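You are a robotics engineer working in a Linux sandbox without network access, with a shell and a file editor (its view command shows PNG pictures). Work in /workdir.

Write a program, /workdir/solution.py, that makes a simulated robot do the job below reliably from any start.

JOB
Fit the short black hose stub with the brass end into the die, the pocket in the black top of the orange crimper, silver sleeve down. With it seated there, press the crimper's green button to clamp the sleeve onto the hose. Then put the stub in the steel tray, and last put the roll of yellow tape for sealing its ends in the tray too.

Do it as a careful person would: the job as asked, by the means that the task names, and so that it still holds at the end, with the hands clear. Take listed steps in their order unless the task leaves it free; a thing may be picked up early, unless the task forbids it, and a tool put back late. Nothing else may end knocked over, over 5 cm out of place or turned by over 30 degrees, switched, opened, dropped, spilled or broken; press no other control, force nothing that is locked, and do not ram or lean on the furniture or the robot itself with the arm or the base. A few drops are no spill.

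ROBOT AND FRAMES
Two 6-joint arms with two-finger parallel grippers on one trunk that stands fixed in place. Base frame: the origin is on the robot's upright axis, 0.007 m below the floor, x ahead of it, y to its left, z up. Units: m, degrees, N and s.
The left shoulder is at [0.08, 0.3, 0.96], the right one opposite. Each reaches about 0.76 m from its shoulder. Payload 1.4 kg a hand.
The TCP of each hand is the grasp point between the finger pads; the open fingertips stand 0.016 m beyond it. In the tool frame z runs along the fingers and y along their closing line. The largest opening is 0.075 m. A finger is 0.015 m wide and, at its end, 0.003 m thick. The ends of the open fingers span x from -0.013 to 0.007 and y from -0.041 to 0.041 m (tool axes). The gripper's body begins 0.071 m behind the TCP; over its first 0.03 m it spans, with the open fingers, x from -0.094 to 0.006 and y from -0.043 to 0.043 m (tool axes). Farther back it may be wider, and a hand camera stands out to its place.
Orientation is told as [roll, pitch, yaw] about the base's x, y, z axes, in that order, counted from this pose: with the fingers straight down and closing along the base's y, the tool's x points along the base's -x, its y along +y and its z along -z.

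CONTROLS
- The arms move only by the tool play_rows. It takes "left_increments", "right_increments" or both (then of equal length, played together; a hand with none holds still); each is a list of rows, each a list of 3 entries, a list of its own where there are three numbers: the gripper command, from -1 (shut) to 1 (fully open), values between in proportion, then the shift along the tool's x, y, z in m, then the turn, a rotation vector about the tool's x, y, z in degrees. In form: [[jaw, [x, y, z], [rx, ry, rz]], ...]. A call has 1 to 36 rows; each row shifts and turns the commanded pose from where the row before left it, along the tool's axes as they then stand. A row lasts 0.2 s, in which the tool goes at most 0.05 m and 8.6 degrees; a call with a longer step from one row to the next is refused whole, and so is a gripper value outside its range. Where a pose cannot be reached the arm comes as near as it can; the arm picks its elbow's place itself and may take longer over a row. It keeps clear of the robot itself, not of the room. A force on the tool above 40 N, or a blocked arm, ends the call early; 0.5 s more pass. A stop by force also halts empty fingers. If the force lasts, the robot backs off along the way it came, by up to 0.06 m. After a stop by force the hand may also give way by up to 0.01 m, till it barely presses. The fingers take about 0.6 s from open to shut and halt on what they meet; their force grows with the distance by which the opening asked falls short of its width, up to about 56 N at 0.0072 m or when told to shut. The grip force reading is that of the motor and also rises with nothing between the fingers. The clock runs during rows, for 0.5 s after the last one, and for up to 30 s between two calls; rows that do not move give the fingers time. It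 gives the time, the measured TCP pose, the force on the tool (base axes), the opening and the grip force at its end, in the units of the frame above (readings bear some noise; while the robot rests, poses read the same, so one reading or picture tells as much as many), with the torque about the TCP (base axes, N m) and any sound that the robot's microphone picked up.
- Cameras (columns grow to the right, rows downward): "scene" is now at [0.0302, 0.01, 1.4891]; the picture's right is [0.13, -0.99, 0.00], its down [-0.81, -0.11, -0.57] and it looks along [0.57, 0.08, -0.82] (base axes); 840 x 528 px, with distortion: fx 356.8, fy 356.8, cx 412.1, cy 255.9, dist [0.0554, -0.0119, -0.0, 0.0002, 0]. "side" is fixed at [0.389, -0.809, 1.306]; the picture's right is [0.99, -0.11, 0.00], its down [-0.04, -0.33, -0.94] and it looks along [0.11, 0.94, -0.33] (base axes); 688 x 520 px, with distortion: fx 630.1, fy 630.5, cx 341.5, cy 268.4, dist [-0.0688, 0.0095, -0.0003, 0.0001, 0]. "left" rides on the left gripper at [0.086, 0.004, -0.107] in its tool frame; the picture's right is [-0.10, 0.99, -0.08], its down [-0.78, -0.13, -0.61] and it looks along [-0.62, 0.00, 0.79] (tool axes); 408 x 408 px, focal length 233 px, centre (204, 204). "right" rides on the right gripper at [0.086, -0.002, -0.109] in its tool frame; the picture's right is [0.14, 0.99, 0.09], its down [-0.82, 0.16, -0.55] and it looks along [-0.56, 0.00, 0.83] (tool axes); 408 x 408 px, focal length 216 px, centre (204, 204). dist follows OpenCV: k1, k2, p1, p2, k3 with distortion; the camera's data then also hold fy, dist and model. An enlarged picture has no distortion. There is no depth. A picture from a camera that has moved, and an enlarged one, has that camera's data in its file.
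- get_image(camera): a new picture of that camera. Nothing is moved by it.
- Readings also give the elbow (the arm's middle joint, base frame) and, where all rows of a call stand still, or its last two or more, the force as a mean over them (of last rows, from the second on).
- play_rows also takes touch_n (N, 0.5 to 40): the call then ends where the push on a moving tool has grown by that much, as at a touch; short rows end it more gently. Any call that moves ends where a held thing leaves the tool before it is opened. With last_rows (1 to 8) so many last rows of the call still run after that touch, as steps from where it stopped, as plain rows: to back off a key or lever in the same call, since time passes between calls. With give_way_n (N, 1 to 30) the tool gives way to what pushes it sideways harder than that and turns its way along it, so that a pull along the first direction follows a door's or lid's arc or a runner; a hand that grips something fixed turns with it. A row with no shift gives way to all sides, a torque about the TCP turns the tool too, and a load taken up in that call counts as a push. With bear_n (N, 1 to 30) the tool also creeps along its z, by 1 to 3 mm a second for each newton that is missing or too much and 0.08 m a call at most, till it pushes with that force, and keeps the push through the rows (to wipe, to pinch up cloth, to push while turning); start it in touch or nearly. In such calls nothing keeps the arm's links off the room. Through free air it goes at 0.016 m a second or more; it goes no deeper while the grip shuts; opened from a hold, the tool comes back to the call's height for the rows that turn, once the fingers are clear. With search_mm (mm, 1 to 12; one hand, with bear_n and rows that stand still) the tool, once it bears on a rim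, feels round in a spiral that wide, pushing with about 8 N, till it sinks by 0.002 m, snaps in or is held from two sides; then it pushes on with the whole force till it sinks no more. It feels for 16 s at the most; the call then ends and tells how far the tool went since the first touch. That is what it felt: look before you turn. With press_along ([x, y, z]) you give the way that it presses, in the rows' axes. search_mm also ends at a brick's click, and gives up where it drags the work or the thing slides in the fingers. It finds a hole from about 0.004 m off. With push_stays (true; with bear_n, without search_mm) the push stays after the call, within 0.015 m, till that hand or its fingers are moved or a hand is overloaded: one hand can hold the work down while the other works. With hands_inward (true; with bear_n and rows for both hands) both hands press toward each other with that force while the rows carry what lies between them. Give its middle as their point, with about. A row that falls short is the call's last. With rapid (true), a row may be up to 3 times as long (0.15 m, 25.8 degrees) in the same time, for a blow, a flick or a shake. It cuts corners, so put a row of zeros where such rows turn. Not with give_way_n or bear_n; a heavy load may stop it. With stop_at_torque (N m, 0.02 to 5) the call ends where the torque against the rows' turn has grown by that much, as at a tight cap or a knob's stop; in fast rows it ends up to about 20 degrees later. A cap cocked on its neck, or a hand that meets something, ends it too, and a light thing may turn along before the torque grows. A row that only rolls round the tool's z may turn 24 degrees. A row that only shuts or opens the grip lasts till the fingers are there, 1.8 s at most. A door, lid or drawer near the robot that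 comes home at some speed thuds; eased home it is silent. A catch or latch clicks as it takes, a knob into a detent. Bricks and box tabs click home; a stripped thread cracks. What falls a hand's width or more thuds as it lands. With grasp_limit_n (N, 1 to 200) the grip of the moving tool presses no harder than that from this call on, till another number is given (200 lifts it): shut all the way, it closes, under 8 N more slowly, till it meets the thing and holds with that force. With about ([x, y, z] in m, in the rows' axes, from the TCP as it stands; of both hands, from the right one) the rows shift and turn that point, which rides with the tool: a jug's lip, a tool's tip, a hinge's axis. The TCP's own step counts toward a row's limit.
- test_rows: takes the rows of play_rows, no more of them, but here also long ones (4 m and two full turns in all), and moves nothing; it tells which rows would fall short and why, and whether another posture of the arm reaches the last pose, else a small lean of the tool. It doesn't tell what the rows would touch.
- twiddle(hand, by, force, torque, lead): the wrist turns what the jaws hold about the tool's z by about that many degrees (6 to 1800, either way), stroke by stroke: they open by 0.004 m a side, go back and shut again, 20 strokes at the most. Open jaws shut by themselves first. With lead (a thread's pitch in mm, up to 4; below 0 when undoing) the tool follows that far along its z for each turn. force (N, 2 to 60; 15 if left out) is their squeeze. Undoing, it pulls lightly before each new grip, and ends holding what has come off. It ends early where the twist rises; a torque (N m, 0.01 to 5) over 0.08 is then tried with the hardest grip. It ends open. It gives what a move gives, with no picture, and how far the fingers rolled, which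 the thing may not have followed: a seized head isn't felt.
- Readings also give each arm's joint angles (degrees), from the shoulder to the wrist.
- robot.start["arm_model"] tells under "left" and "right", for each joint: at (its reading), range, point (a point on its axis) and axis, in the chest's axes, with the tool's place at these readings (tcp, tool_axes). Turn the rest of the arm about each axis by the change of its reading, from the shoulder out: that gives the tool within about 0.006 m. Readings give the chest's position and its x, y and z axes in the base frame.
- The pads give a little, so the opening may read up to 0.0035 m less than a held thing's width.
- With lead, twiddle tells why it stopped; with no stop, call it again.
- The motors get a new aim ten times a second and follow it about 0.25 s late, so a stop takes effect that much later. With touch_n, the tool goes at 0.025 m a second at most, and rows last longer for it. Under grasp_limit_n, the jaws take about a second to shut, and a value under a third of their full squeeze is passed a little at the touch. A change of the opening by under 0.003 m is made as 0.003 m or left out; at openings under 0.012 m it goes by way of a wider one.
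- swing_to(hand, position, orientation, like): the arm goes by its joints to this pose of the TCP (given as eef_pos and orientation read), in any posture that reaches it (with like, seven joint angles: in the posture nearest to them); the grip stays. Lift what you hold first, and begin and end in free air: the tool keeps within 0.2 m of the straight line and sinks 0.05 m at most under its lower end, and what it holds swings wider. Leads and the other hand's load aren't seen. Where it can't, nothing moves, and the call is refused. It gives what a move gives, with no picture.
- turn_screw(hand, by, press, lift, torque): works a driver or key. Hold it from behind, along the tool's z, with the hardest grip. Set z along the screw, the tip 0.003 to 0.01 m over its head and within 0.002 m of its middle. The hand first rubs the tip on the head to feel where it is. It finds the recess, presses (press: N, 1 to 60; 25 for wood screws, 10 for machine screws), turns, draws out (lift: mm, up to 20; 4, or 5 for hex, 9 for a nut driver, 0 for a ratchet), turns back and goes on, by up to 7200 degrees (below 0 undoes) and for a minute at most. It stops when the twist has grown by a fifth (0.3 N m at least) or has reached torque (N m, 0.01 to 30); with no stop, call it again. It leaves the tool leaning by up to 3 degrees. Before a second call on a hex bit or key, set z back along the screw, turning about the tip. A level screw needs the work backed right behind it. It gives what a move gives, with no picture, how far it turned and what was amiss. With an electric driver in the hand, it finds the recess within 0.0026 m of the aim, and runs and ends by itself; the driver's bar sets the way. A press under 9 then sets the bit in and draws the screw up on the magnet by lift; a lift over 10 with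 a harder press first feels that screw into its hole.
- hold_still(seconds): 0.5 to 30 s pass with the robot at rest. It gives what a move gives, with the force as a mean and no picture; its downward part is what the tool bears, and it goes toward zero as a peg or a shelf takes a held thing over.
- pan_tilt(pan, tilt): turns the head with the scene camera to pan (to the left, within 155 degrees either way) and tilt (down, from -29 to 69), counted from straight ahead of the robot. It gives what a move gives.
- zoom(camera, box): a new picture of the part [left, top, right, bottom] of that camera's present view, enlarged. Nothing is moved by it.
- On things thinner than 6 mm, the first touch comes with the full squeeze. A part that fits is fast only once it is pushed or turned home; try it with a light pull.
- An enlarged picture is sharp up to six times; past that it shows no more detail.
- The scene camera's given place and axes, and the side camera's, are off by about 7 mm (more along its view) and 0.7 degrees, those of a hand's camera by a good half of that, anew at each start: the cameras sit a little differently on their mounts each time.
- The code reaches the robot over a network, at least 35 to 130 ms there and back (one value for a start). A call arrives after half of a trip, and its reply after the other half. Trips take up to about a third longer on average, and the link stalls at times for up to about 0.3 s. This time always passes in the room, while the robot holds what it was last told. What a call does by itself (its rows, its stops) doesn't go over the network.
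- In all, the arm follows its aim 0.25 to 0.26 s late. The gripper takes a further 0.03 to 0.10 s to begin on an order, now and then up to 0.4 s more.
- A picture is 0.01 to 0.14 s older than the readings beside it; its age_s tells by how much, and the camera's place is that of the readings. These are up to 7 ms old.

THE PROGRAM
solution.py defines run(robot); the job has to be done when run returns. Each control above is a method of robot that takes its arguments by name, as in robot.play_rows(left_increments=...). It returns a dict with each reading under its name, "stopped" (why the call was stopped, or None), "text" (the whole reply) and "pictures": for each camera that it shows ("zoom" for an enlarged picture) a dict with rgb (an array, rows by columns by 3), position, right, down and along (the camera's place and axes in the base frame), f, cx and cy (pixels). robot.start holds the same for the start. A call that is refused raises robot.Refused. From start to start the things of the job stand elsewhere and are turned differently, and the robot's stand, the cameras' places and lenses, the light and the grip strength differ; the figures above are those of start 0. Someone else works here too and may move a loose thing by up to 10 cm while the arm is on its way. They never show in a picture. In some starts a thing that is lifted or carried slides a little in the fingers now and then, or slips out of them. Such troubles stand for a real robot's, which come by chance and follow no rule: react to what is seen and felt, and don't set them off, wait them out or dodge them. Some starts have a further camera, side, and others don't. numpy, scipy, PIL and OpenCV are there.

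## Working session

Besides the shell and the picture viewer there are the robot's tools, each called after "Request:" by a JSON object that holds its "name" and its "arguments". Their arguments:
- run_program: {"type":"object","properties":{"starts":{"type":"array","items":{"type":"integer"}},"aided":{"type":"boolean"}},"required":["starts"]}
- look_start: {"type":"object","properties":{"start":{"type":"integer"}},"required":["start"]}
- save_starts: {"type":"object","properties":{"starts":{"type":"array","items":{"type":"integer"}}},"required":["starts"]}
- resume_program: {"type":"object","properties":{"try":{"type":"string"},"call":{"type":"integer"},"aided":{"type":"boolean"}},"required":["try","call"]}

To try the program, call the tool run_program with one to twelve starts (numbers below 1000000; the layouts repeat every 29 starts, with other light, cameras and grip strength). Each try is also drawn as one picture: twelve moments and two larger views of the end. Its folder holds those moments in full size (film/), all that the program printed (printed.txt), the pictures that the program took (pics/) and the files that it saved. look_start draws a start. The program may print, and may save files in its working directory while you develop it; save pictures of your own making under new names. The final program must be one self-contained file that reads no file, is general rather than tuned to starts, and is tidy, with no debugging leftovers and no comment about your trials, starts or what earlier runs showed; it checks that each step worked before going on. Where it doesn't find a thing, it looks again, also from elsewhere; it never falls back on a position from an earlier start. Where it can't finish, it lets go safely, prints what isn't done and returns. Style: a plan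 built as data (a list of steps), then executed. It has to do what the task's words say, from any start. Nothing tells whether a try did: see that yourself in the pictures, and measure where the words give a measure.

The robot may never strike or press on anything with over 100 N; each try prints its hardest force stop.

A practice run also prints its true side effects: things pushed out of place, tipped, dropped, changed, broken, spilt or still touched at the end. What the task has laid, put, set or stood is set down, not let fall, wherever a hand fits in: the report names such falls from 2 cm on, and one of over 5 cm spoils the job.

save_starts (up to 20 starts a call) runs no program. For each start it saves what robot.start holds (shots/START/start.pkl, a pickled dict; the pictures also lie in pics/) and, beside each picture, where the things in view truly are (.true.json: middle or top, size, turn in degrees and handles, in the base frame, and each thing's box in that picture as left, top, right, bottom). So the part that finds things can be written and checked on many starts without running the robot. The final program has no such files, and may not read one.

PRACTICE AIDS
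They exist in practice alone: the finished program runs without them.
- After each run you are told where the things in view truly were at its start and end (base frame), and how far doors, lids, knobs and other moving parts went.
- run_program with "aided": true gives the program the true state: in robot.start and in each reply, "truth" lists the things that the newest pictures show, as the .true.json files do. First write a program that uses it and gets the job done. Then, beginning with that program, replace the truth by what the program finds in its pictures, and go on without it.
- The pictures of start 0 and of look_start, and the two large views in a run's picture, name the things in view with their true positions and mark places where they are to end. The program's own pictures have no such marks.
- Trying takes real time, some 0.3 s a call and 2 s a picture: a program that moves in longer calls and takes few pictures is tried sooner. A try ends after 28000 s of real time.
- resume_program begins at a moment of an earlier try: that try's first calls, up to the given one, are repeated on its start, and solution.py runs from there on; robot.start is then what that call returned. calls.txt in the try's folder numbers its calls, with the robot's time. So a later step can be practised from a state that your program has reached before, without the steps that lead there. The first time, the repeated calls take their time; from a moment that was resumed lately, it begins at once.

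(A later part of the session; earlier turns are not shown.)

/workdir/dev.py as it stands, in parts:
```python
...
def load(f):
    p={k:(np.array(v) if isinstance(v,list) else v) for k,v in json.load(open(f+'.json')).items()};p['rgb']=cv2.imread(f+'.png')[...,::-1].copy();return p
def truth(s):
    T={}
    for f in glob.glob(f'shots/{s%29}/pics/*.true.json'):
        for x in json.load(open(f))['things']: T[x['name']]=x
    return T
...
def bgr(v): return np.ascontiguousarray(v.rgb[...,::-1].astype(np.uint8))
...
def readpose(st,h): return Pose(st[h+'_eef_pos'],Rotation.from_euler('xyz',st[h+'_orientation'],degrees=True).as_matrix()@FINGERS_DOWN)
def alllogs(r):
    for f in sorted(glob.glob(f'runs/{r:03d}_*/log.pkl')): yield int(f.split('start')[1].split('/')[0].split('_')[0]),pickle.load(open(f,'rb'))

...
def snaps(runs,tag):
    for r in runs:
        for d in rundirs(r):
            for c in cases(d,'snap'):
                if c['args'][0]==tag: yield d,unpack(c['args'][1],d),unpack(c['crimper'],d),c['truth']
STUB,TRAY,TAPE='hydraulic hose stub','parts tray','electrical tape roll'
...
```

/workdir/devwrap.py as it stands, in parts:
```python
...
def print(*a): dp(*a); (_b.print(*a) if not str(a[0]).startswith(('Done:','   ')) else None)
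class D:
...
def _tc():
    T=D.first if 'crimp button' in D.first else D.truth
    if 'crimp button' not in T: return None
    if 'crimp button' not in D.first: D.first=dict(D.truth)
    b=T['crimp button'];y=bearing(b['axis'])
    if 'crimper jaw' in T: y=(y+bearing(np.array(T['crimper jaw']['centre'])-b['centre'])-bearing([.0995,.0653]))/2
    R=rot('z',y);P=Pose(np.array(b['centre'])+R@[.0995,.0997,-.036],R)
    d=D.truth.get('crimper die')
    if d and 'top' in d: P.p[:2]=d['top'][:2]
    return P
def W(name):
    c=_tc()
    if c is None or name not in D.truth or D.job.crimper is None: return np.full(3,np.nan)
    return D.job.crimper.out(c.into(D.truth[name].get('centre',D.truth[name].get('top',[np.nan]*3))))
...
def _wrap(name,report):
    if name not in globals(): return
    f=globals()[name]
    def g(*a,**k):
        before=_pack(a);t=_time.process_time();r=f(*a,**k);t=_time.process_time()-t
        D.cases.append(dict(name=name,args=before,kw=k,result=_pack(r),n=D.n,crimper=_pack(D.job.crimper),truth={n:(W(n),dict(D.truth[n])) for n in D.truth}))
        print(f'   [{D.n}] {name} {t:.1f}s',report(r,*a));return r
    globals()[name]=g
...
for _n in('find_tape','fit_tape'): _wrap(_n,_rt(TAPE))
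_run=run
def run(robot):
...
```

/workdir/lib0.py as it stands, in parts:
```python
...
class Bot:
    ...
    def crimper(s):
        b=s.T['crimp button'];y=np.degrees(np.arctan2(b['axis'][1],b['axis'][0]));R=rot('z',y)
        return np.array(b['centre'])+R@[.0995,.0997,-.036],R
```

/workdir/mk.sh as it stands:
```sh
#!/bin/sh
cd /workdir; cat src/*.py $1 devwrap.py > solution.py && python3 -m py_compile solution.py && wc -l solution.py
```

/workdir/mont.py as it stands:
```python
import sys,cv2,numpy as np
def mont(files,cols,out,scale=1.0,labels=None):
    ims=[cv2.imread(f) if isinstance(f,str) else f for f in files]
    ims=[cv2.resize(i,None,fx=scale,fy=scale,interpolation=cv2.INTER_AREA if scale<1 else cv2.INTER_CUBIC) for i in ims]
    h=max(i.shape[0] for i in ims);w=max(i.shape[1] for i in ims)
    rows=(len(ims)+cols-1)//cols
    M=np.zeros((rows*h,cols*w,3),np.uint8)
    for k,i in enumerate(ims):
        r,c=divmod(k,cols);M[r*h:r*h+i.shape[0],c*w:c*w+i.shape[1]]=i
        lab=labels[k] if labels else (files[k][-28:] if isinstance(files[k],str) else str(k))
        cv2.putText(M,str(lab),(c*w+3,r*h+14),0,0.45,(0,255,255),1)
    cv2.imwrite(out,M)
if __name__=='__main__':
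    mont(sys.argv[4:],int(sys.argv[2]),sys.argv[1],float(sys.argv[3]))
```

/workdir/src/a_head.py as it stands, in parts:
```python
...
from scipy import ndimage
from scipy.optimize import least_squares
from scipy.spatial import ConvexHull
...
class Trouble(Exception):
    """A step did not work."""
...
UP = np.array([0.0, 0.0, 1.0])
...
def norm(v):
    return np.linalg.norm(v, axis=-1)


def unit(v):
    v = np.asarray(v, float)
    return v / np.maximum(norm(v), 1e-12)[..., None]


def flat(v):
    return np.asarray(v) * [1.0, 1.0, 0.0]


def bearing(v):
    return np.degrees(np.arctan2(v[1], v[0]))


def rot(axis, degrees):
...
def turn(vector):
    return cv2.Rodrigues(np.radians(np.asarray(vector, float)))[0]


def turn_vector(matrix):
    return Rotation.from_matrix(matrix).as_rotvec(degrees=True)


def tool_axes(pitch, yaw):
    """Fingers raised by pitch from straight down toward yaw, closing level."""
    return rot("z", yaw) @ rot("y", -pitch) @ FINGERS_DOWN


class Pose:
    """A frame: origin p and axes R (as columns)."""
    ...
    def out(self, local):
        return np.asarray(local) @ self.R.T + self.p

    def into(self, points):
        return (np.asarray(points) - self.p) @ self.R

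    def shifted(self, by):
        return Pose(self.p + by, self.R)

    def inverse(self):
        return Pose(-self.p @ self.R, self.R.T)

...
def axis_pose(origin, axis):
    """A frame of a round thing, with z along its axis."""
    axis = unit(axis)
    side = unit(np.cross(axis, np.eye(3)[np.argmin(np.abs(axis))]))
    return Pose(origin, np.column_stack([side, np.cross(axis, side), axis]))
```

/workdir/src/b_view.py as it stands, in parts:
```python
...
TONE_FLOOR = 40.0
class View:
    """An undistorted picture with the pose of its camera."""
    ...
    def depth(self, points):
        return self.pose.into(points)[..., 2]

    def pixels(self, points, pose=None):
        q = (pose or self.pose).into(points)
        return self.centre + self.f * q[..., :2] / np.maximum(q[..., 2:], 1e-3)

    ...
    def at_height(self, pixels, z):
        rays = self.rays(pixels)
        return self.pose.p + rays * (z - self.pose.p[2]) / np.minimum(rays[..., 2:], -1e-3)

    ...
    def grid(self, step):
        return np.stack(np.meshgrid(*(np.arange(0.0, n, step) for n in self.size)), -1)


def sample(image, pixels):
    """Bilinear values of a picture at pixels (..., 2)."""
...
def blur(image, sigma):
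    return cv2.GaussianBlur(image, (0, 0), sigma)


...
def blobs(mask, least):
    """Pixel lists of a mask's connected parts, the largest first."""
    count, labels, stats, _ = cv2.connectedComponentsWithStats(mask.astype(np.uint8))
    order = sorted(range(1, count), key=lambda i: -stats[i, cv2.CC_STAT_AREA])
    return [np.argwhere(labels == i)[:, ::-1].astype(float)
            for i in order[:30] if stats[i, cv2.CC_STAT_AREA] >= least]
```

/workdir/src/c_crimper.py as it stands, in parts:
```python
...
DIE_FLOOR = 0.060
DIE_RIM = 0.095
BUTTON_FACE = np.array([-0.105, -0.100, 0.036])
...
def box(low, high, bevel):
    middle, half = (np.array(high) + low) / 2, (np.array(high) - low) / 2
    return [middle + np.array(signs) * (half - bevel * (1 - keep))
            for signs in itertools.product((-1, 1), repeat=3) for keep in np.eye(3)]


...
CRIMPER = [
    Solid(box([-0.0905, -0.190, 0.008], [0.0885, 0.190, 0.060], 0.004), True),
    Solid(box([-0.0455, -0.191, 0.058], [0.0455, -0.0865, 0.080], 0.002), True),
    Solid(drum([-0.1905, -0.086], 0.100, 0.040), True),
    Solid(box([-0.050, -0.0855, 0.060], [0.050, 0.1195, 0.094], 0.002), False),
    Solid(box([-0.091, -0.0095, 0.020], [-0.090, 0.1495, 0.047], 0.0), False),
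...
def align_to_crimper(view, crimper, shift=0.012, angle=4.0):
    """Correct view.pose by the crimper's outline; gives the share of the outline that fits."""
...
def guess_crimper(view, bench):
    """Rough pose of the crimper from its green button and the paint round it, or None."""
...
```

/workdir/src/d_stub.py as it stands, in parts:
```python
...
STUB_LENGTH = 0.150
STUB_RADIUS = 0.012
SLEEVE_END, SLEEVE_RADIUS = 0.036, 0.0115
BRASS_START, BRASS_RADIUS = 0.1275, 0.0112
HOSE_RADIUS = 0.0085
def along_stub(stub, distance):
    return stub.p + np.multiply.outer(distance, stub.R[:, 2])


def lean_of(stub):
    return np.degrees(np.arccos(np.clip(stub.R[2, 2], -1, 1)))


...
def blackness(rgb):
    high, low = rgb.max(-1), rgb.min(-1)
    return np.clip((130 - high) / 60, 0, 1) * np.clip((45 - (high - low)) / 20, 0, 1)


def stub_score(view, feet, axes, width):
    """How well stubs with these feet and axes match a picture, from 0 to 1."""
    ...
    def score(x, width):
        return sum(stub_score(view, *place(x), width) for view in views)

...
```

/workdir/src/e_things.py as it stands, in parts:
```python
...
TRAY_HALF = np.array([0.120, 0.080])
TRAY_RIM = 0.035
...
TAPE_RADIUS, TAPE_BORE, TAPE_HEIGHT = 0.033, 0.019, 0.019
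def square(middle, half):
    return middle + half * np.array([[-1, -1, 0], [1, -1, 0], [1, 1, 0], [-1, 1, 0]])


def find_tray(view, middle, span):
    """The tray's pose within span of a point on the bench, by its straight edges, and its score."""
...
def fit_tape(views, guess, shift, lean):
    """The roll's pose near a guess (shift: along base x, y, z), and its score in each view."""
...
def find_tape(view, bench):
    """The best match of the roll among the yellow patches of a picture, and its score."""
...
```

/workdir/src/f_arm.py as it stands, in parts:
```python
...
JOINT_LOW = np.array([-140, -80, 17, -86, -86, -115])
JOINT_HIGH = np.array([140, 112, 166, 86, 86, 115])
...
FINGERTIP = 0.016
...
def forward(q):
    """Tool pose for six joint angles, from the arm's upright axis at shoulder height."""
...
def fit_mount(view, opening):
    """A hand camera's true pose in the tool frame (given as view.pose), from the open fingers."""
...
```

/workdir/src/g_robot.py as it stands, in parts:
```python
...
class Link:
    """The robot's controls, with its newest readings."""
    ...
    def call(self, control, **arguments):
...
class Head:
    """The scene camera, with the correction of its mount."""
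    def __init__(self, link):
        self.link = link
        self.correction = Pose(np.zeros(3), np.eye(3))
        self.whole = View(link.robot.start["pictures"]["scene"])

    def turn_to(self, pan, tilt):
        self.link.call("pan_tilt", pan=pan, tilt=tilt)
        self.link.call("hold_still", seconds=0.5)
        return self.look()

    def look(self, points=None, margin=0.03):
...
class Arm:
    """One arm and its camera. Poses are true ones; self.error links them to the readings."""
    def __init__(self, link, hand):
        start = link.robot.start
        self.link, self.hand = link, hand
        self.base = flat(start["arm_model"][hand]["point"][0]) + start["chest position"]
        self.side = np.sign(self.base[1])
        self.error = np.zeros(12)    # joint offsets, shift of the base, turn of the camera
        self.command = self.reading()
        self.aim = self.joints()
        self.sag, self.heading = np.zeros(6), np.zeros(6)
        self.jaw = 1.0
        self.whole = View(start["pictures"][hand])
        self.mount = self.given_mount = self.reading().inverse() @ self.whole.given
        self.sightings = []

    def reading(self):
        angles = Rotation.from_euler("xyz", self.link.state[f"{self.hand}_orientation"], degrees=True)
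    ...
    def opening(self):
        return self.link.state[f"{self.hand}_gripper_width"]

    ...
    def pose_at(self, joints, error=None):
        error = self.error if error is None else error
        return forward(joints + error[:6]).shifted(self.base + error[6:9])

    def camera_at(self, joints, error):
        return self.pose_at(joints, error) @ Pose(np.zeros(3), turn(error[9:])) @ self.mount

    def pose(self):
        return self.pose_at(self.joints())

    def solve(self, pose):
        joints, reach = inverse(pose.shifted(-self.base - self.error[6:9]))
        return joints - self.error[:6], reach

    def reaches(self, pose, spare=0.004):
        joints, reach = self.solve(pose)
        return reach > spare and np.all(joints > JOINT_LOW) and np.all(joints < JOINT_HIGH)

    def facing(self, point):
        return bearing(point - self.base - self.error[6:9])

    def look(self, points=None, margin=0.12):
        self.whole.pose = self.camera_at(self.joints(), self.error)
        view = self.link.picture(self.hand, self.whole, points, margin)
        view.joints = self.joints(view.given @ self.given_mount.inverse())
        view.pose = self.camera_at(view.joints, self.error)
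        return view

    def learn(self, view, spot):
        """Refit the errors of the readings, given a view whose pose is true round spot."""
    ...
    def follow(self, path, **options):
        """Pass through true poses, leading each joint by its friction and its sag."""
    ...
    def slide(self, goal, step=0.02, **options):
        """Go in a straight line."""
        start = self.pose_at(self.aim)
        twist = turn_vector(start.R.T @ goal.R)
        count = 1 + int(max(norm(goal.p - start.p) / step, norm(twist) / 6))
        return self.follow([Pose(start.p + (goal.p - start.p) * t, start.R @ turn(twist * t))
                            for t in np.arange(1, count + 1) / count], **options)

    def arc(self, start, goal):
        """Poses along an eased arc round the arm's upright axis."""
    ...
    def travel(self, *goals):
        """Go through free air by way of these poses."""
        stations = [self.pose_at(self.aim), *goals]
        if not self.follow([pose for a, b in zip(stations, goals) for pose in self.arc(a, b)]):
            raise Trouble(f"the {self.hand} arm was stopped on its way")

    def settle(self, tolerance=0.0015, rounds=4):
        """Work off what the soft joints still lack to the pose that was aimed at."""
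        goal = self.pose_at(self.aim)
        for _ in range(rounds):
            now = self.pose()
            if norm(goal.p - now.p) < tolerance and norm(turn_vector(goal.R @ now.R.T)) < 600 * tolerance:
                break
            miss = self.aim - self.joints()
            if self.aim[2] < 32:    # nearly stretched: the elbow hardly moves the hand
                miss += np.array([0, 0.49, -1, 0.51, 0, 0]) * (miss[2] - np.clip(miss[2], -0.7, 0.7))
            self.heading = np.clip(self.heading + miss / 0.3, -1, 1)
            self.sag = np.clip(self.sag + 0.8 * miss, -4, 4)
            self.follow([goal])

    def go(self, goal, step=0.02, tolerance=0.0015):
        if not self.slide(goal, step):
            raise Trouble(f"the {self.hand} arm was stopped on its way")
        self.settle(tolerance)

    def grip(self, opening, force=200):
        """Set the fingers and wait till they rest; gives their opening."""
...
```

```bash
cd /workdir && cat > t10.py <<'EOF'
exec(open('/workdir/dev.py').read())
B=np.array([.06,-.3,.96])
for s,L in alllogs(6):
    X=[];Y=[]
    for e in L:
        if e['tag']!='pose': continue
        st=e['state'];q=inverse(readpose(st,'right').shifted(-B))[0];qc=inverse(Pose(*e['cmd']).shifted(-B))[0]
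        if q[2]<35: continue
        P=forward(q);J=np.array([np.r_[forward(q+d).p-P.p,np.radians(turn_vector(forward(q+d).R@P.R.T))]/np.radians(.01) for d in np.eye(6)*.01])
        Y.append(J@np.r_[st['right_force'],st['right_wrist_torque']]);X.append(np.radians(q-qc))
    X=np.array(X);Y=np.array(Y)
    print(s,len(X),[ (round(np.polyfit(X[:,j],Y[:,j],1)[0],1),round(np.corrcoef(X[:,j],Y[:,j])[0,1],2)) for j in range(6)],Y.mean(0))
A=[]
for d,v,c,t in snaps([9,10],'handzoom'):
    g=Pose(t[TAPE][0]-[0,0,.0095],np.eye(3));Q,q=fit_tape([v],g,.008,1.5)
    print(d,np.round(q,2),((Q.p-g.p)*1e3).round(1),'cam',((Q.p-g.p)@v.pose.R*1e3).round(1),round(lean_of(Q),1))
for d,v,c,t in list(snaps([8,10],'area'))[::4]:
    im=bgr(v)
    for z,col,(x0,x1,y0,y1) in((.03,(0,255,0),(-.135,.2,.605,.795)),(.14,(0,0,255),(-.16,.04,.6,.8))):
        cv2.polylines(im,[v.pixels(c.out([[x0,y0,z],[x1,y0,z],[x1,y1,z],[x0,y1,z]])).astype(np.int32)],True,col,1)
    cv2.polylines(im,[v.pixels(c.out([[-.315,0,0],[-.315,1,0]])).astype(np.int32)],False,(255,255,0),1)
    A.append(im)
    print('false tray',[round(find_tray(v,c.out(p),.1)[1],2) for p in([-.05,.7,0],[0,.4,0],[-.25,.7,0])],[round(find_tray(v,np.r_[t[TRAY][0][:2],c.p[2]]+p,.02)[1],2) for p in([.05,0,0],[0,.05,0],[0,.1,0])])
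mont(A,2,'v/a.png',.9)
EOF
python3 t10.py
```

```text
13 34 [(np.float64(25.5), np.float64(0.24)), (np.float64(-4.0), np.float64(-0.08)), (np.float64(50.3), np.float64(0.64)), (np.float64(-5.9), np.float64(-0.12)), (np.float64(1.5), np.float64(0.04)), (np.float64(10.5), np.float64(0.74))] [ 0.0044  0.695   0.6532  0.3527  0.0431 -0.0475]
2 33 [(np.float64(32.1), np.float64(0.3)), (np.float64(-7.0), np.float64(-0.17)), (np.float64(48.5), np.float64(0.66)), (np.float64(-17.5), np.float64(-0.3)), (np.float64(-9.6), np.float64(-0.26)), (np.float64(5.7), np.float64(0.37))] [ 0.0251  0.4222  0.3986  0.1923  0.057  -0.0347]
7 33 [(np.float64(70.1), np.float64(0.44)), (np.float64(-5.4), np.float64(-0.12)), (np.float64(62.3), np.float64(0.68)), (np.float64(-14.8), np.float64(-0.23)), (np.float64(-0.1), np.float64(-0.0)), (np.float64(5.4), np.float64(0.36))] [ 0.0235  0.551   0.3824  0.1357  0.0429 -0.0195]
runs/009_start4 [0.81] [-1.7 -2.4  0.8] cam [-2.1 -0.6 -2.1] 1.7
runs/010_start10 [0.86] [ 2.8 -1.8 -0.5] cam [-2.   0.3  2.7] 0.8
runs/010_start11 [0.83] [-1.8 -0.   0.3] cam [ 0.7 -0.9 -1.4] 2.0
runs/010_start12 [0.85] [ 6.6 -4.5 -0.7] cam [-5.1  2.4  5.7] 1.1
runs/010_start13 [0.81] [-3.6  1.1 -2.2] cam [ 1.7 -3.9 -1. ] 3.4
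runs/010_start14 [0.87] [0.7 0.4 2.1] cam [ 0.5  1.9 -1. ] 3.0
runs/010_start15 [0.85] [-1.6 -1.1  0.3] cam [-1.1 -0.8 -1.5] 2.2
runs/010_start16 [0.83] [-0.5 -1.4  0.4] cam [-1.4 -0.1 -0.8] 2.5
runs/010_start17 [0.79] [ 1.  -1.4  0.3] cam [-1.5  0.9  0.5] 1.9
runs/010_start18 [0.83] [ 1.3 -0.2 -0.1] cam [-0.4  0.8  0.9] 1.6
false tray [np.float32(0.4), np.float32(0.36), np.float32(0.38)] [np.float32(0.32), np.float32(0.31), np.float32(0.23)]
false tray [np.float32(0.39), np.float32(0.29), np.float32(0.37)] [np.float32(0.35), np.float32(0.31), np.float32(0.26)]
false tray [np.float32(0.34), np.float32(0.38), np.float32(0.37)] [np.float32(0.3), np.float32(0.29), np.float32(0.26)]
false tray [np.float32(0.35), np.float32(0.39), np.float32(0.37)] [np.float32(0.28), np.float32(0.31), np.float32(0.24)]
```

View /workdir/v/a.png

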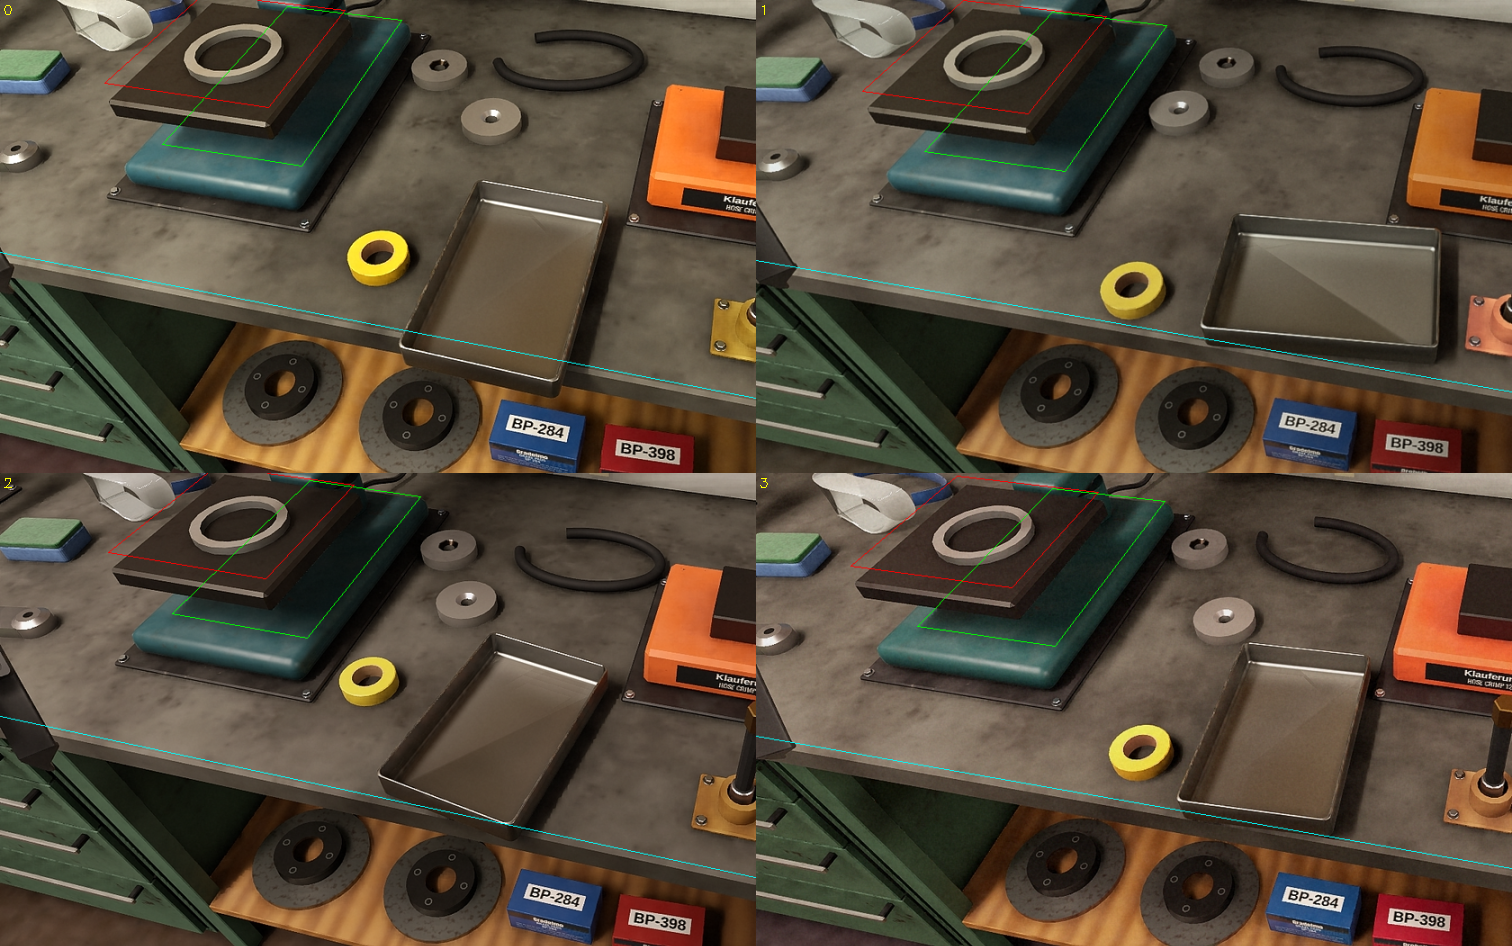

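```bash
cd /workdir && cat >> src/d_stub.py <<'EOF'


def find_stub(view, crimper):
    """The best match of the stub, standing or lying, among the dark streaks of a picture, and its score."""
    level = (SLEEVE_END + BRASS_START) / 2
    breadth = 2 * HOSE_RADIUS * view.f / view.depth(view.at_height(view.size / 2, crimper.p[2]))
    tone = np.log(blur(view.rgb, 1.0).max(-1) + TONE_FLOOR)
    disc = cv2.getStructuringElement(cv2.MORPH_ELLIPSE, (2 * int(breadth) + 1,) * 2)
    streaks = blur(cv2.morphologyEx(tone, cv2.MORPH_BLACKHAT, disc) * blackness(view.rgb), breadth / 4)
    pixels = view.grid(breadth / 2.5).reshape(-1, 2)
    pixels = pixels[np.argsort(-sample(streaks, pixels))[:1200]]
    lying = [rot("z", yaw)[:, 0] for yaw in range(0, 360, 12)]
    guesses = []
    for height, ways in ((level + 0.006, [UP]), (level + DIE_FLOOR, [UP]),
                         (STUB_RADIUS, lying), (DIE_RIM, lying)):
        axes = np.tile(ways, (len(pixels), 1))
        feet = np.repeat(view.at_height(pixels, crimper.p[2] + height), len(ways), 0) - axes * level
        scores = stub_score(view, feet, axes, 0.004)
        for _ in range(2):
            best = scores.argmax()
            guesses.append(axis_pose(feet[best], axes[best]))
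            scores[norm(feet - feet[best]) < 0.04] = 0
    fits = [fit_stub([view], guess, [0.008, 0.008, 0.002], 2.0 if lean_of(guess) < 45 else 8.0)
            for guess in guesses]
    stub, (score,) = max(fits, key=lambda fit: fit[1])
    return stub, score
EOF
cat > t11.py <<'EOF'
exec(open('/workdir/dev.py').read())
f=fit_stub
def fit_stub(*a):
    r=f(*a);S.append(round(float(r[1][0]),2));return r
for d,v,c,t in snaps([8,9,10],'whole'):
    S=[];t0=time.time();P,s=find_stub(v,c)
    print(d[-8:],'%.2f'%s,((along_stub(P,.075)-t[STUB][0])*1e3).round(1),round(lean_of(P),1),'%.1fs'%(time.time()-t0),S)
EOF
python3 t11.py
```

```text
8_start0 0.68 [-0.8  0.5  0. ] 1.4 1.7s [0.68, 0.49, 0.67, 0.46, 0.66, 0.62, 0.58, 0.66]
8_start1 0.66 [1.  0.6 0. ] 0.7 1.7s [0.66, 0.38, 0.66, 0.38, 0.65, 0.54, 0.64, 0.5]
8_start2 0.64 [-0.8 -0.6 -0. ] 0.8 1.6s [0.64, 0.39, 0.59, 0.38, 0.47, 0.61, 0.56, 0.47]
8_start3 0.68 [-43.5   5.3  53.5] 3.6 1.6s [0.68, 0.48, 0.68, 0.47, 0.67, 0.57, 0.52, 0.51]
8_start5 0.68 [ 0.5 -1.8  0.1] 0.6 1.6s [0.68, 0.5, 0.63, 0.44, 0.65, 0.57, 0.65, 0.62]
8_start6 0.68 [-0.3  0.6  0.1] 1.4 1.5s [0.68, 0.49, 0.66, 0.42, 0.62, 0.66, 0.58, 0.65]
9_start4 0.67 [ 0.4 -1.9  0. ] 0.9 1.6s [0.67, 0.46, 0.65, 0.44, 0.58, 0.63, 0.55, 0.59]
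_start10 0.66 [-0.7 -0.   0.1] 1.3 1.6s [0.66, 0.35, 0.62, 0.34, 0.64, 0.52, 0.63, 0.61]
_start11 0.72 [-1.6 -0.8 -0.1] 0.2 1.7s [0.72, 0.29, 0.67, 0.3, 0.63, 0.58, 0.66, 0.59]
_start12 0.66 [-1.7 -1.4  0.1] 0.7 1.6s [0.66, 0.44, 0.66, 0.34, 0.65, 0.6, 0.65, 0.63]
_start13 0.65 [ 1.4 -1.3  0.2] 1.6 1.6s [0.65, 0.5, 0.64, 0.46, 0.63, 0.5, 0.62, 0.51]
_start14 0.66 [ 2.5 -0.8  0.4] 0.8 1.6s [0.66, 0.48, 0.65, 0.44, 0.65, 0.54, 0.54, 0.64]
_start15 0.68 [-0.2 -0.8  0.1] 1.1 1.7s [0.68, 0.51, 0.67, 0.5, 0.66, 0.52, 0.64, 0.53]
_start16 0.68 [-0.1 -0.9 -0. ] 1.6 1.7s [0.68, 0.53, 0.66, 0.39, 0.66, 0.6, 0.63, 0.58]
_start17 0.68 [-1.1 -1.2  0.1] 0.9 1.6s [0.68, 0.49, 0.63, 0.46, 0.64, 0.53, 0.52, 0.51]
_start18 0.68 [ 0.4 -0.4 -0.2] 0.8 1.6s [0.68, 0.47, 0.67, 0.48, 0.65, 0.55, 0.65, 0.54]
```

```bash
cd /workdir && python3 - <<'EOF'
s=open('src/d_stub.py').read()
s=s[:s.index('def find_stub')]
s+='''def stub_likenesses(view, bench):
    """Poses of the stub that match the dark streaks of one picture; their depth is still open."""
    level = (SLEEVE_END + BRASS_START) / 2
    breadth = 2 * HOSE_RADIUS * view.f / view.depth(view.at_height(view.size / 2, bench))
    tone = np.log(blur(view.rgb, 1.0).max(-1) + TONE_FLOOR)
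    disc = cv2.getStructuringElement(cv2.MORPH_ELLIPSE, (2 * int(breadth) + 1,) * 2)
    streaks = blur(cv2.morphologyEx(tone, cv2.MORPH_BLACKHAT, disc) * blackness(view.rgb), breadth / 4)
    pixels = view.grid(breadth / 2.5).reshape(-1, 2)
    pixels = pixels[np.argsort(-sample(streaks, pixels))[:1200]]
    lying = [rot("z", yaw)[:, 0] for yaw in range(0, 360, 12)]
    likenesses = []
    for height, ways in ((level + 0.02, [UP]), (STUB_RADIUS, lying)):
        axes = np.tile(ways, (len(pixels), 1))
        feet = np.repeat(view.at_height(pixels, bench + height), len(ways), 0) - axes * level
        scores = stub_score(view, feet, axes, 0.004)
        for _ in range(3):
            best = scores.argmax()
            stub, (score,) = fit_stub([view], axis_pose(feet[best], axes[best]), 0.008, 8.0)
            if score > 0.4:
                likenesses.append((stub, score))
            scores[norm(feet - feet[best]) < 0.04] = 0
    return [stub for stub, _ in sorted(likenesses, key=lambda likeness: -likeness[1])]


def find_stub(first, second, likenesses, bench):
    """The likeness in the first view that the second bears out best, at its true depth, and its scores."""
    fits = []
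    for likeness in likenesses:
        offset = along_stub(likeness, STUB_LENGTH / 2) - first.pose.p
        ray = unit(offset)
        scales = ((bench + np.arange(0.005, 0.17, 0.003) - first.pose.p[2]) / offset[2])[:, None]
        across = scales * (likeness.R[:, 2] - ray * (likeness.R[:, 2] @ ray))
        inward = np.sqrt(np.maximum(1 - norm(across) ** 2, 0))[:, None] * ray
        axes = unit(np.vstack([across + inward, across - inward]))
        feet = np.tile(first.pose.p + scales * offset, (2, 1)) - axes * STUB_LENGTH / 2
        best = stub_score(second, feet, axes, 0.005).argmax()
        fits.append(fit_stub([first, second], axis_pose(feet[best], axes[best]), 0.007, 6.0))
    return max(fits, key=lambda fit: np.prod(fit[1]))
'''
open('src/d_stub.py','w').write(s)

s=open('src/e_things.py').read()
s+='''

def find_drill_press(view, crimper):
    """Lowest and highest corner (crimper's frame) of the space over the drill press's teal base, or None."""
    r, g, b = cv2.split(blur(view.rgb, 1.5))
    places = crimper.into(view.at_height(view.grid(1), crimper.p[2] + 0.02))
    teal = (g - r > 0.15 * g + 2) & (b - r > 0.05 * b) & (b < 1.4 * g) & (np.abs(places[..., 0]) < 0.28)
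    for blob in blobs(teal, 0.002 * view.f ** 2)[:1]:
        low, high = np.percentile(sample(places.astype(np.float32), blob), [0.5, 99.5], 0)
        return np.r_[low[:2], 0.0], np.r_[high[:2], 0.15]
    return None
'''
open('src/e_things.py','w').write(s)

s=open('src/g_robot.py').read()
s=s.replace('''        self.sightings = []
''','''        self.sightings = []
        self.load, self.load_shape = None, None
''')
s=s.replace('''    def reaches(self, pose, spare=0.004):
        joints, reach = self.solve(pose)
        return reach > spare and np.all(joints > JOINT_LOW) and np.all(joints < JOINT_HIGH)
''','''    def spare_reach(self, pose):
        """About how far a pose lies within the arm's reach and its joints' ranges."""
        joints, reach = self.solve(pose)
        return min(reach, 0.003 * min(np.delete(joints - JOINT_LOW, 2).min(), (JOINT_HIGH - joints).min()))

    def nearest(self, pose):
        return self.pose_at(np.clip(self.solve(pose)[0], JOINT_LOW, JOINT_HIGH))

    def aimed(self):
        return self.pose_at(self.aim)
''')
s=s.replace("self.pose_at(self.aim)\n        twist","self.aimed()\n        twist").replace("[self.pose_at(self.aim), *goals]","[self.aimed(), *goals]").replace("goal = self.pose_at(self.aim)","goal = self.aimed()")
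open('src/g_robot.py','w').write(s)
EOF
cat > src/gg_room.py <<'EOF'


# ------------------------------------------------------------- keeping clear

def lattice(low, high, step=0.015):
    """Points on the faces of a box."""
    ticks = [np.linspace(a, b, 2 + int((b - a) / step)) for a, b in zip(low, high)]
    points = np.stack(np.meshgrid(*ticks), -1).reshape(-1, 3)
    return np.unique(points[((points == low) | (points == high)).any(1)], axis=0)


def tube(radius, length, around, along):
    return np.array([rot("z", angle) @ [radius, 0, level]
                     for angle in np.arange(around) * 360 / around for level in np.linspace(0, length, along)])


STUB_SHAPE = tube(STUB_RADIUS, STUB_LENGTH, 8, 9)
TAPE_SHAPE = tube(TAPE_RADIUS, TAPE_HEIGHT, 20, 2)
TIP_SHAPE = np.vstack([lattice([-0.007, 0, 0.016], [0.007, 0.003, 0.016]),
                       lattice([-0.016, 0, 0.002], [0.007, 0.005, 0.002])])
FINGER_SHAPE = np.vstack([lattice([back, 0, z], [0.007, thick, z]) for z, back, thick in
                          ((-0.014, -0.027, 0.008), (-0.03, -0.036, 0.015),
                           (-0.047, -0.048, 0.022), (-0.065, -0.06, 0.028))])
BODY_SHAPE = np.vstack([lattice([-0.094, -0.045, -0.101], [0.006, 0.045, -0.071], 0.02),
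                        lattice([-0.079, -0.035, -0.2], [-0.009, 0.035, -0.125], 0.04),
                        lattice([0.076, -0.018, -0.138], [0.114, 0.018, -0.098], 0.02)])


def hand_shapes(arm, opening):
    """Points in the tool frame for each part of a hand and its load, with the room that it should have."""
    def pair(finger):
        finger = finger + [0, opening / 2, 0]
        return np.vstack([finger, finger * [1, -1, 1]])

    shapes = [(pair(TIP_SHAPE), 0.008), (pair(FINGER_SHAPE), 0.014), (BODY_SHAPE, 0.02)]
    if arm.load is not None:
        shapes.append((arm.load.out(arm.load_shape), 0.014))
    return shapes


class Room:
    """The bench and boxes (frame, lowest corner, highest corner) round the things on it."""

    def __init__(self, bench, boxes):
        self.bench = bench
        self.axes = np.array([frame.R for frame, _, _ in boxes])
        self.middles = np.array([[frame.out(np.add(low, high) / 2)] for frame, low, high in boxes])
        self.halves = np.array([[np.subtract(high, low) / 2] for _, low, high in boxes])

    def gaps(self, points):
        """Distance of each box from the nearest of these points (below 0: inside it)."""
        over = np.abs((points - self.middles) @ self.axes) - self.halves
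        return (norm(np.maximum(over, 0)) + np.minimum(over.max(-1), 0)).min(1)

    def leeway(self, shapes, pose):
        """Each gap round a hand, as a share of the room that it should have."""
        shares = [self.gaps(pose.out(points)) / room for points, room in shapes]
        shares += [[(pose.out(points)[:, 2].min() - self.bench) / room] for points, room in shapes[1:3]]
        return np.concatenate(shares)


def choose_pose(arm, room, opening, option, bounds):
    """The best pose from option(*values), which gives a pose and its drawback; None if none will do."""
    shapes = hand_shapes(arm, opening)

    def cost(values):
        pose, drawback = option(*values)
        reach = arm.spare_reach(pose)
        if reach < -0.02:
            return 100 - 100 * reach
        shares = np.r_[room.leeway(shapes, pose), reach / 0.012]
        return drawback + (np.maximum(1 - shares, 0) ** 2).sum() + 20 * np.maximum(0.1 - shares, 0).sum()

    found = differential_evolution(cost, bounds, seed=1, popsize=20, maxiter=30, tol=0, atol=0.01, polish=False)
    pose = option(*found.x)[0]
    return pose if arm.spare_reach(pose) > -0.001 and room.leeway(shapes, pose).min() > 0 else None


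def move(arm, room, goal):
    """Go to a pose by the lowest way that keeps the hand and its load well clear of things."""
    start, shapes = arm.aimed(), hand_shapes(arm, arm.opening())
    best, best_leeway = None, -np.inf
    for height in room.bench + np.array([0.0, 0.12, 0.16, 0.2, 0.24, 0.28, 0.33]):
        stations = [start, *(pose.shifted(UP * (height - pose.p[2]))
                             for pose in (start, goal) if pose.p[2] < height), goal]
        path = [arm.nearest(pose) for a, b in zip(stations, stations[1:]) for pose in arm.arc(a, b)]
        leeway = min(room.leeway(shapes, pose).min()
                     - 2 * min(norm(pose.p - start.p), norm(pose.p - goal.p), 0.08) / 0.08 for pose in path)
        if leeway > best_leeway + 0.05:
            best, best_leeway = stations, leeway
        if leeway > 0:
            break
    arm.travel(*best[1:])
EOF
sed -i 's/from scipy.optimize import least_squares/from scipy.optimize import differential_evolution, least_squares/' src/a_head.py
cat > src/h_job.py <<'EOF'


# ----------------------------------------------------------------------- job

USUAL_BENCH_HEIGHT = 0.88
HEAD_AIMS = [(8, 48), (-15, 44), (30, 46), (8, 36)]
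SIGHTING_POSES = {
    "right": [((-0.33, -0.10, 0.24), 35, 0), ((-0.25, -0.14, 0.24), 65, 0), ((-0.30, -0.20, 0.26), 50, 20)],
    "left": [((-0.29, 0.25, 0.24), 35, -35), ((-0.20, 0.24, 0.25), 55, -50), ((-0.28, 0.30, 0.28), 45, -45)],
}
WATCHING_POSES = [((-0.20, 0.27, 0.25), 50, -55), ((-0.25, 0.27, 0.27), 45, -45)]
STUB_MATCH, TAPE_MATCH, TRAY_MATCH, CRIMPER_MATCH = 0.42, 0.4, 0.48, 0.55


class Job:
    """The robot and what it knows of the bench."""

    def __init__(self, robot):
        self.link = Link(robot)
        self.head = Head(self.link)
        self.left, self.right = self.arms = Arm(self.link, "left"), Arm(self.link, "right")
        self.crimper = self.stub = self.holder = self.tray = self.tape = self.drill_press = None
        self.watch = None

    @property
    def bench(self):
        return self.crimper.p[2]

    def crimper_corners(self):
        return self.crimper.out(np.vstack([part.corners for part in CRIMPER]))

    def beside_crimper(self, arm, point, pitch, yaw):
        """A pose given in the crimper's frame, drawn toward the arm till it is in reach."""
        pose = self.crimper @ Pose(point, tool_axes(pitch, yaw))
        for _ in range(40):
            if arm.spare_reach(pose) > 0.02:
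                return pose
            pose = pose.shifted(0.01 * unit(flat(arm.base - pose.p)))
        raise Trouble(f"the {arm.hand} arm cannot come near the crimper")

    def room(self, without=None):
        boxes = [(self.crimper, part.corners.min(0), part.corners.max(0)) for part in CRIMPER[:4]]
        boxes.append((self.holder, [-0.022, -0.088, 0], [0.022, 0.088, 0.036]))
        boxes.append((self.stub, STUB_SHAPE.min(0), STUB_SHAPE.max(0)))
        boxes.append((self.tape, TAPE_SHAPE.min(0), TAPE_SHAPE.max(0)))
        x, y = TRAY_HALF
        for low, high in (((-x, -y), (x, 0.004 - y)), ((-x, y - 0.004), (x, y)),
                          ((-x, -y), (0.004 - x, y)), ((x - 0.004, -y), (x, y))):
            boxes.append((self.tray, [*low, 0], [*high, TRAY_RIM]))
        if self.drill_press is not None:
            boxes.append((self.crimper, *self.drill_press))
        return Room(self.bench, [box for box in boxes if box[0] is not None and box[0] is not without])

    def move(self, arm, goal):
        if arm is self.left:
            self.watch = None
        move(arm, self.room(), goal)

    def park(self, *arms):
        for arm in arms:
            if norm(arm.pose().p - parked(arm).p) > 0.04:
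                self.move(arm, parked(arm))


def round_arm(arm, outward, reach, height, pitch):
    """A pose that points away from the arm's base, swung outward from straight ahead."""
    yaw = outward * arm.side
    return Pose(arm.base + rot("z", yaw) @ [reach, 0, height], tool_axes(pitch, yaw))


def parked(arm):
    return round_arm(arm, 45, 0.28, 0.16, 45)


def stub_ends(stub):
    return along_stub(stub, np.array([0, STUB_LENGTH]))


# ------------------------------------------------------------ steps: set-up

def check_hand_cameras(job):
    for arm in job.arms:
        now = arm.pose()
        arm.travel(Pose([min(now.p[0], 0.3), now.p[1], max(now.p[2], 1.0)], now.R))
        best = 0.3
        for outward, pitch in ((0, 80), (-20, 95), (0, 60)):
            arm.travel(round_arm(arm, outward, 0.32, 0.2, pitch))
            tips = [[0.007, y, z] for y in (-0.045, 0.045) for z in (FINGERTIP, -0.03)]
            view = arm.look(arm.pose().out(tips), 0.08)
            view.pose = arm.given_mount
            mount, fit = fit_mount(view, arm.opening())
            if fit > best:
                arm.mount, best = mount, fit
            if best > 0.5:
                break
        arm.travel(parked(arm))


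def find_crimper(job):
    for aim in HEAD_AIMS:
        job.crimper = guess_crimper(job.head.turn_to(*aim), USUAL_BENCH_HEIGHT)
        if job.crimper is None:
            continue
        view = job.head.look(job.crimper_corners(), 0.06)
        if align_to_crimper(view, job.crimper, 0.06, 5.0) > CRIMPER_MATCH:
            seen = view.given @ view.pose.inverse() @ job.crimper
            level = Pose(seen.p, rot("z", bearing(seen.R[:, 0])))
            job.head.correction = view.given.inverse() @ level @ job.crimper.inverse() @ view.pose
            job.crimper = level
            return
    raise Trouble("the crimper is not to be seen")


def calibrate_arms(job):
    for arm in job.arms:
        for place in SIGHTING_POSES[arm.hand]:
            if len(arm.sightings) < 2:
                arm.travel(job.beside_crimper(arm, *place))
                view = arm.look(job.crimper_corners())
                if align_to_crimper(view, job.crimper, 0.02, 5.0) > CRIMPER_MATCH:
                    arm.learn(view, job.crimper.out(UP * DIE_FLOOR))
        arm.travel(parked(arm))
        if not arm.sightings:
            raise Trouble(f"the {arm.hand} hand's camera does not make out the crimper")


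# ----------------------------------------------------- steps: finding things

def overviews(job):
    """Pictures of the bench with the arms out of the way: as the head stands, then with it turned."""
    job.park(*job.arms)
    home = job.head.aim
    yield job.head.look()
    for aim in HEAD_AIMS:
        view = job.head.turn_to(*aim)
        job.head.turn_to(*home)
        yield view


def locate_tray(job):
    for view in overviews(job):
        job.drill_press = job.drill_press or find_drill_press(view, job.crimper)
        tray, score = find_tray(view, job.crimper.out([-0.15, 0.25, 0]), 0.45)
        if score > TRAY_MATCH:
            job.tray = tray
            return
    raise Trouble("the tray is not to be seen")


def locate_tape(job):
    for view in overviews(job):
        tape, score = find_tape(view, job.bench)
        if score > TAPE_MATCH / 2:
            tape, (score,) = fit_tape([job.head.look(square(tape.p, 0.06))], tape, [0.004, 0.004, 0.0005], 1.0)
            if score > TAPE_MATCH:
                job.tape = tape
                return
    raise Trouble("the roll of tape is not to be seen")


def look_from_aside(job, arm, points):
    """A hand camera's picture of these points, from well above the bench."""
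    offset = np.mean(points, 0) - arm.base
    reach = np.clip(norm(flat(offset)) - 0.2, 0.25, 0.42)
    job.move(arm, round_arm(arm, bearing(offset) * arm.side, reach, job.bench + 0.25 - arm.base[2], 35))
    return arm.look(points, 0.3)


def locate_stub(job):
    for view in overviews(job):
        likenesses = stub_likenesses(view, job.bench)
        for arm in (job.right, job.left) if likenesses else ():
            aside = look_from_aside(job, arm, stub_ends(likenesses[0]))
            stub, scores = find_stub(view, aside, likenesses, job.bench)
            if min(scores) > STUB_MATCH:
                job.stub = stub
                job.park(job.left)
                return
            job.park(arm)
    raise Trouble("the hose stub is not to be seen")


def survey_bench(job):
    locate_tray(job)
    locate_tape(job)
    locate_stub(job)
    if lean_of(job.stub) < 15:
        job.holder = Pose([*job.stub.p[:2], job.bench], job.crimper.R)


# ------------------------------------------------------ steps: the hose stub

GRASP_LEVEL = 0.103
GRASP_PITCH = 80.0
STUB_OPENING = 0.05


def holds(arm):
    """Whether a hand still has its load; one that has lost it forgets it."""
    if arm.opening() < 0.009:
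        arm.load = None
    return arm.load is not None


def check_hold(arm, thing):
    if not holds(arm):
        raise Trouble(f"the {thing} slipped out of the fingers")


def plan_stub_grasp(job, arm):
    def option(around, pitch, level, beyond):
        axes = tool_axes(pitch, around)
        pose = job.stub @ Pose(UP * level - beyond * axes[:, 2], axes)
        wrist = arm.solve(pose)[0][4]
        return pose, ((pitch - GRASP_PITCH) / 10) ** 2 + ((level - GRASP_LEVEL) / 0.015) ** 2 \
            + (beyond / 0.006) ** 2 + (wrist / 40) ** 2

    bounds = [(-200, 200), (55, 105), (0.085, 0.11), (0, 0.008)]
    return choose_pose(arm, job.room(job.stub), STUB_OPENING, option, bounds)


def see_held_stub(arm):
    """Measure how the stub sits in the fingers, by the hand's own camera."""
    check_hold(arm, "stub")
    guess = arm.pose() @ arm.load
    stub, (score,) = fit_stub([arm.look(stub_ends(guess), 0.2)], guess, 0.005, 3.0)
    if score > STUB_MATCH:
        arm.load = arm.pose().inverse() @ stub


def pick_up_stub(job):
    arm = job.right
    if holds(arm):
        return
    if job.stub is None:
        locate_stub(job)
    grasp = plan_stub_grasp(job, arm)
    if grasp is None:
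        raise Trouble("the stub is out of reach")
    arm.grip(STUB_OPENING)
    job.move(arm, grasp.shifted(-0.05 * grasp.R[:, 2]))
    arm.settle(0.003)
    expected, job.stub = job.stub, None
    stub, (score,) = fit_stub([arm.look(stub_ends(expected), 0.2)], expected, 0.005, 2.0)
    shift = along_stub(stub, GRASP_LEVEL) - along_stub(expected, GRASP_LEVEL)
    if score < STUB_MATCH or norm(shift) > 0.02:
        raise Trouble("the stub is no longer where it was")
    grasp = grasp.shifted(shift)
    arm.go(grasp, 0.012)
    if not 0.011 < arm.grip(0) < 0.027:
        arm.grip(STUB_OPENING)
        arm.slide(grasp.shifted(-0.05 * grasp.R[:, 2]))
        raise Trouble("the fingers missed the stub")
    arm.load, arm.load_shape = arm.pose().inverse() @ expected.shifted(shift), STUB_SHAPE
    arm.follow([upright(arm, expected.p + shift + UP * rise) for rise in np.arange(0.01, 0.081, 0.01)])
    arm.settle(0.003)
    see_held_stub(arm)


def upright(arm, foot):
    """The pose that holds the stub upright with its foot there, tilted no more than the reach asks."""
    yaw = arm.facing(foot)
    axes = tool_axes(GRASP_PITCH, yaw)
    axis = axes @ arm.load.R[:, 2]
    axes = turn(unit(np.cross(axis, UP)) * np.degrees(np.arccos(min(axis[2], 1)))) @ axes
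    for tilt in np.arange(0, 20, 0.5):
        tilted = turn(-tilt * rot("z", yaw)[:, 1]) @ axes
        pose = Pose(foot - tilted @ arm.load.p, tilted)
        if arm.spare_reach(pose) > 0.002:
            break
    return pose


def watch_die(job):
    """Set the left hand's camera up as a second view of the die."""
    for place in WATCHING_POSES:
        if job.watch is None:
            job.move(job.left, job.beside_crimper(job.left, *place))
            view = job.left.look(job.crimper_corners())
            if align_to_crimper(view, job.crimper, 0.006, 1.5) > CRIMPER_MATCH:
                job.watch = view.given.inverse() @ view.pose
    if job.watch is None:
        raise Trouble("the left hand's camera does not make out the crimper")


def two_views(job, points):
    aside = job.left.look(points, 0.08)
    aside.pose = aside.given @ job.watch
    return [job.head.look(points, 0.05), aside]


def watch_stub(job, guess):
    stub, scores = fit_stub(two_views(job, stub_ends(guess)), guess, 0.006, 4.0)
    if np.mean(scores) < STUB_MATCH:
        raise Trouble("the stub is not to be made out at the die")
    return stub


def is_seated(job, stub):
    foot = job.crimper.into(stub.p)
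    return np.abs(foot[:2]).max() < 0.01 and abs(foot[2] - DIE_FLOOR) < 0.006


def seat_stub(job):
    arm = job.right
    watch_die(job)
    job.move(arm, upright(arm, job.crimper.out(UP * (DIE_RIM + 0.04))))
    for height in (DIE_RIM + 0.025, DIE_RIM + 0.008, DIE_RIM - 0.014):
        foot = job.crimper.out(UP * height)
        for _ in range(4):
            arm.go(upright(arm, foot), 0.008)
            check_hold(arm, "stub")
            stub = watch_stub(job, arm.pose() @ arm.load)
            arm.load = arm.pose().inverse() @ stub
            if norm(flat(stub.p - foot)) < 0.0025:
                break
    arm.slide(upright(arm, job.crimper.out(UP * (DIE_FLOOR - 0.008))), 0.006)
    stub = watch_stub(job, arm.pose() @ arm.load)
    if not is_seated(job, stub):
        arm.slide(upright(arm, job.crimper.out(UP * (DIE_RIM + 0.04))), 0.01)
        raise Trouble("the stub did not go home in the die")
    let_go(arm, STUB_OPENING)
    job.stub = watch_stub(job, stub)


def let_go(arm, opening):
    """Hand the load's weight over, open the fingers and draw them back."""
    arm.sag = np.zeros(6)
    arm.slide(arm.pose())
    arm.grip(opening)
    arm.load = None
    arm.slide(arm.aimed().shifted(-0.06 * arm.aimed().R[:, 2]), 0.012)


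# --------------------------------------------------------- steps: the button

TIP = np.array([0.001, 0.0, FINGERTIP])


def plan_press(job, arm):
    """The pose with the shut fingertips on the button, pushed in."""
    face = job.crimper.out(BUTTON_FACE + [0.006, 0, 0])

    def option(pitch, yaw, roll):
        axes = job.crimper.R @ tool_axes(pitch, yaw) @ rot("z", roll)
        return Pose(face - axes @ TIP, axes), ((90 - pitch) / 40) ** 2 + (yaw / 25) ** 2 + ((roll + 90) / 60) ** 2

    return choose_pose(arm, job.room(), 0.0, option, [(45, 85), (-20, 20), (-105, -60)])
EOF
python3 - <<'EOF'
s=open('/workdir/src/g_robot.py').read()
s=s.replace('''        self.whole = View(link.robot.start["pictures"]["scene"])
''','''        self.whole = View(link.robot.start["pictures"]["scene"])
        self.aim = None
''').replace('''        self.link.call("pan_tilt", pan=pan, tilt=tilt)
''','''        self.aim = pan, tilt
        self.link.call("pan_tilt", pan=pan, tilt=tilt)
''')
open('/workdir/src/g_robot.py','w').write(s)
s=open('/workdir/devwrap.py').read()
s=s.replace("_run=run","""def _rp(r,arm,room,opening,*a):
    if r is None: return None
    z=r.R[:,2]
    return f"{arm.hand} pitch {np.degrees(np.arccos(-z[2])):.0f} q {arm.solve(r)[0]} reach {arm.spare_reach(r)*1e3:.0f} leeway {np.sort(room.leeway(hand_shapes(arm,opening),r))[:3]}"
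_cp=choose_pose
def choose_pose(*a):
    t=_time.process_time();r=_cp(*a);print(f'   [{D.n}] choose_pose {_time.process_time()-t:.1f}s',_rp(r,*a));return r
_run=run""")
open('/workdir/devwrap.py','w').write(s)
EOF
cat > e6.py <<'EOF'

def snap(*a): return 0
def run(robot):
    _wrap('snap',lambda *a:'')
    job=Job(robot)
    for f in(check_hand_cameras,find_crimper,calibrate_arms,survey_bench,pick_up_stub,seat_stub): print('   ==',f.__name__);f(job)
    a=job.right;g=plan_press(job,a);n=job.crimper.R[:,0]
    job.move(a,g.shifted(-.05*n));a.grip(0);a.settle()
    v=a.look();print('   ',align_to_crimper(v,job.crimper,.006,1.5),(job.crimper.into(v.pose.p)-job.crimper.into(a.camera_at(a.joints(),a.error).p))*1e3)
    pts=job.crimper.out([[-.11,-.19,0],[.05,.03,.1],[-.11,0,0]])
    def rep(tag,pic=True):
        s=job.link.state
        print('   ',tag,s['time_s'],'tip',(job.crimper.into(a.pose().out(TIP))-BUTTON_FACE)*1e3,'F',s['right_force'],'dq',a.joints(a.command)-a.joints(),'btn',D.truth['crimp button']['now'],'jaw',D.truth['crimper jaw']['now'],job.crimper.into(W(STUB))*1e3,D.truth[STUB].get('tilt'),s['text'].split('time_s')[0][:200].replace('\n',' '),[k for k in s if 'sound' in k])
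        if pic: snap(tag,two_views(job,pts))
    rep('ready')
    a.go(g.shifted(-.014*n));rep('near',0)
    for d in(-.006,0,.005,.01,.016):
        a.slide(g.shifted(d*n),.004);rep('press')
        if D.truth['crimp button']['now']>.0035: break
    for k in range(5): job.link.call('hold_still',seconds=.5);rep('hold',k%2==0)
    a.slide(g.shifted(-.05*n));rep('off')
    for k in range(5): job.link.call('hold_still',seconds=.5);rep('after',k==4)
    print('   ',job.link.state['text'],D.truth[STUB])
EOF
./mk.sh e6.py
```

```text
1452 solution.py
```

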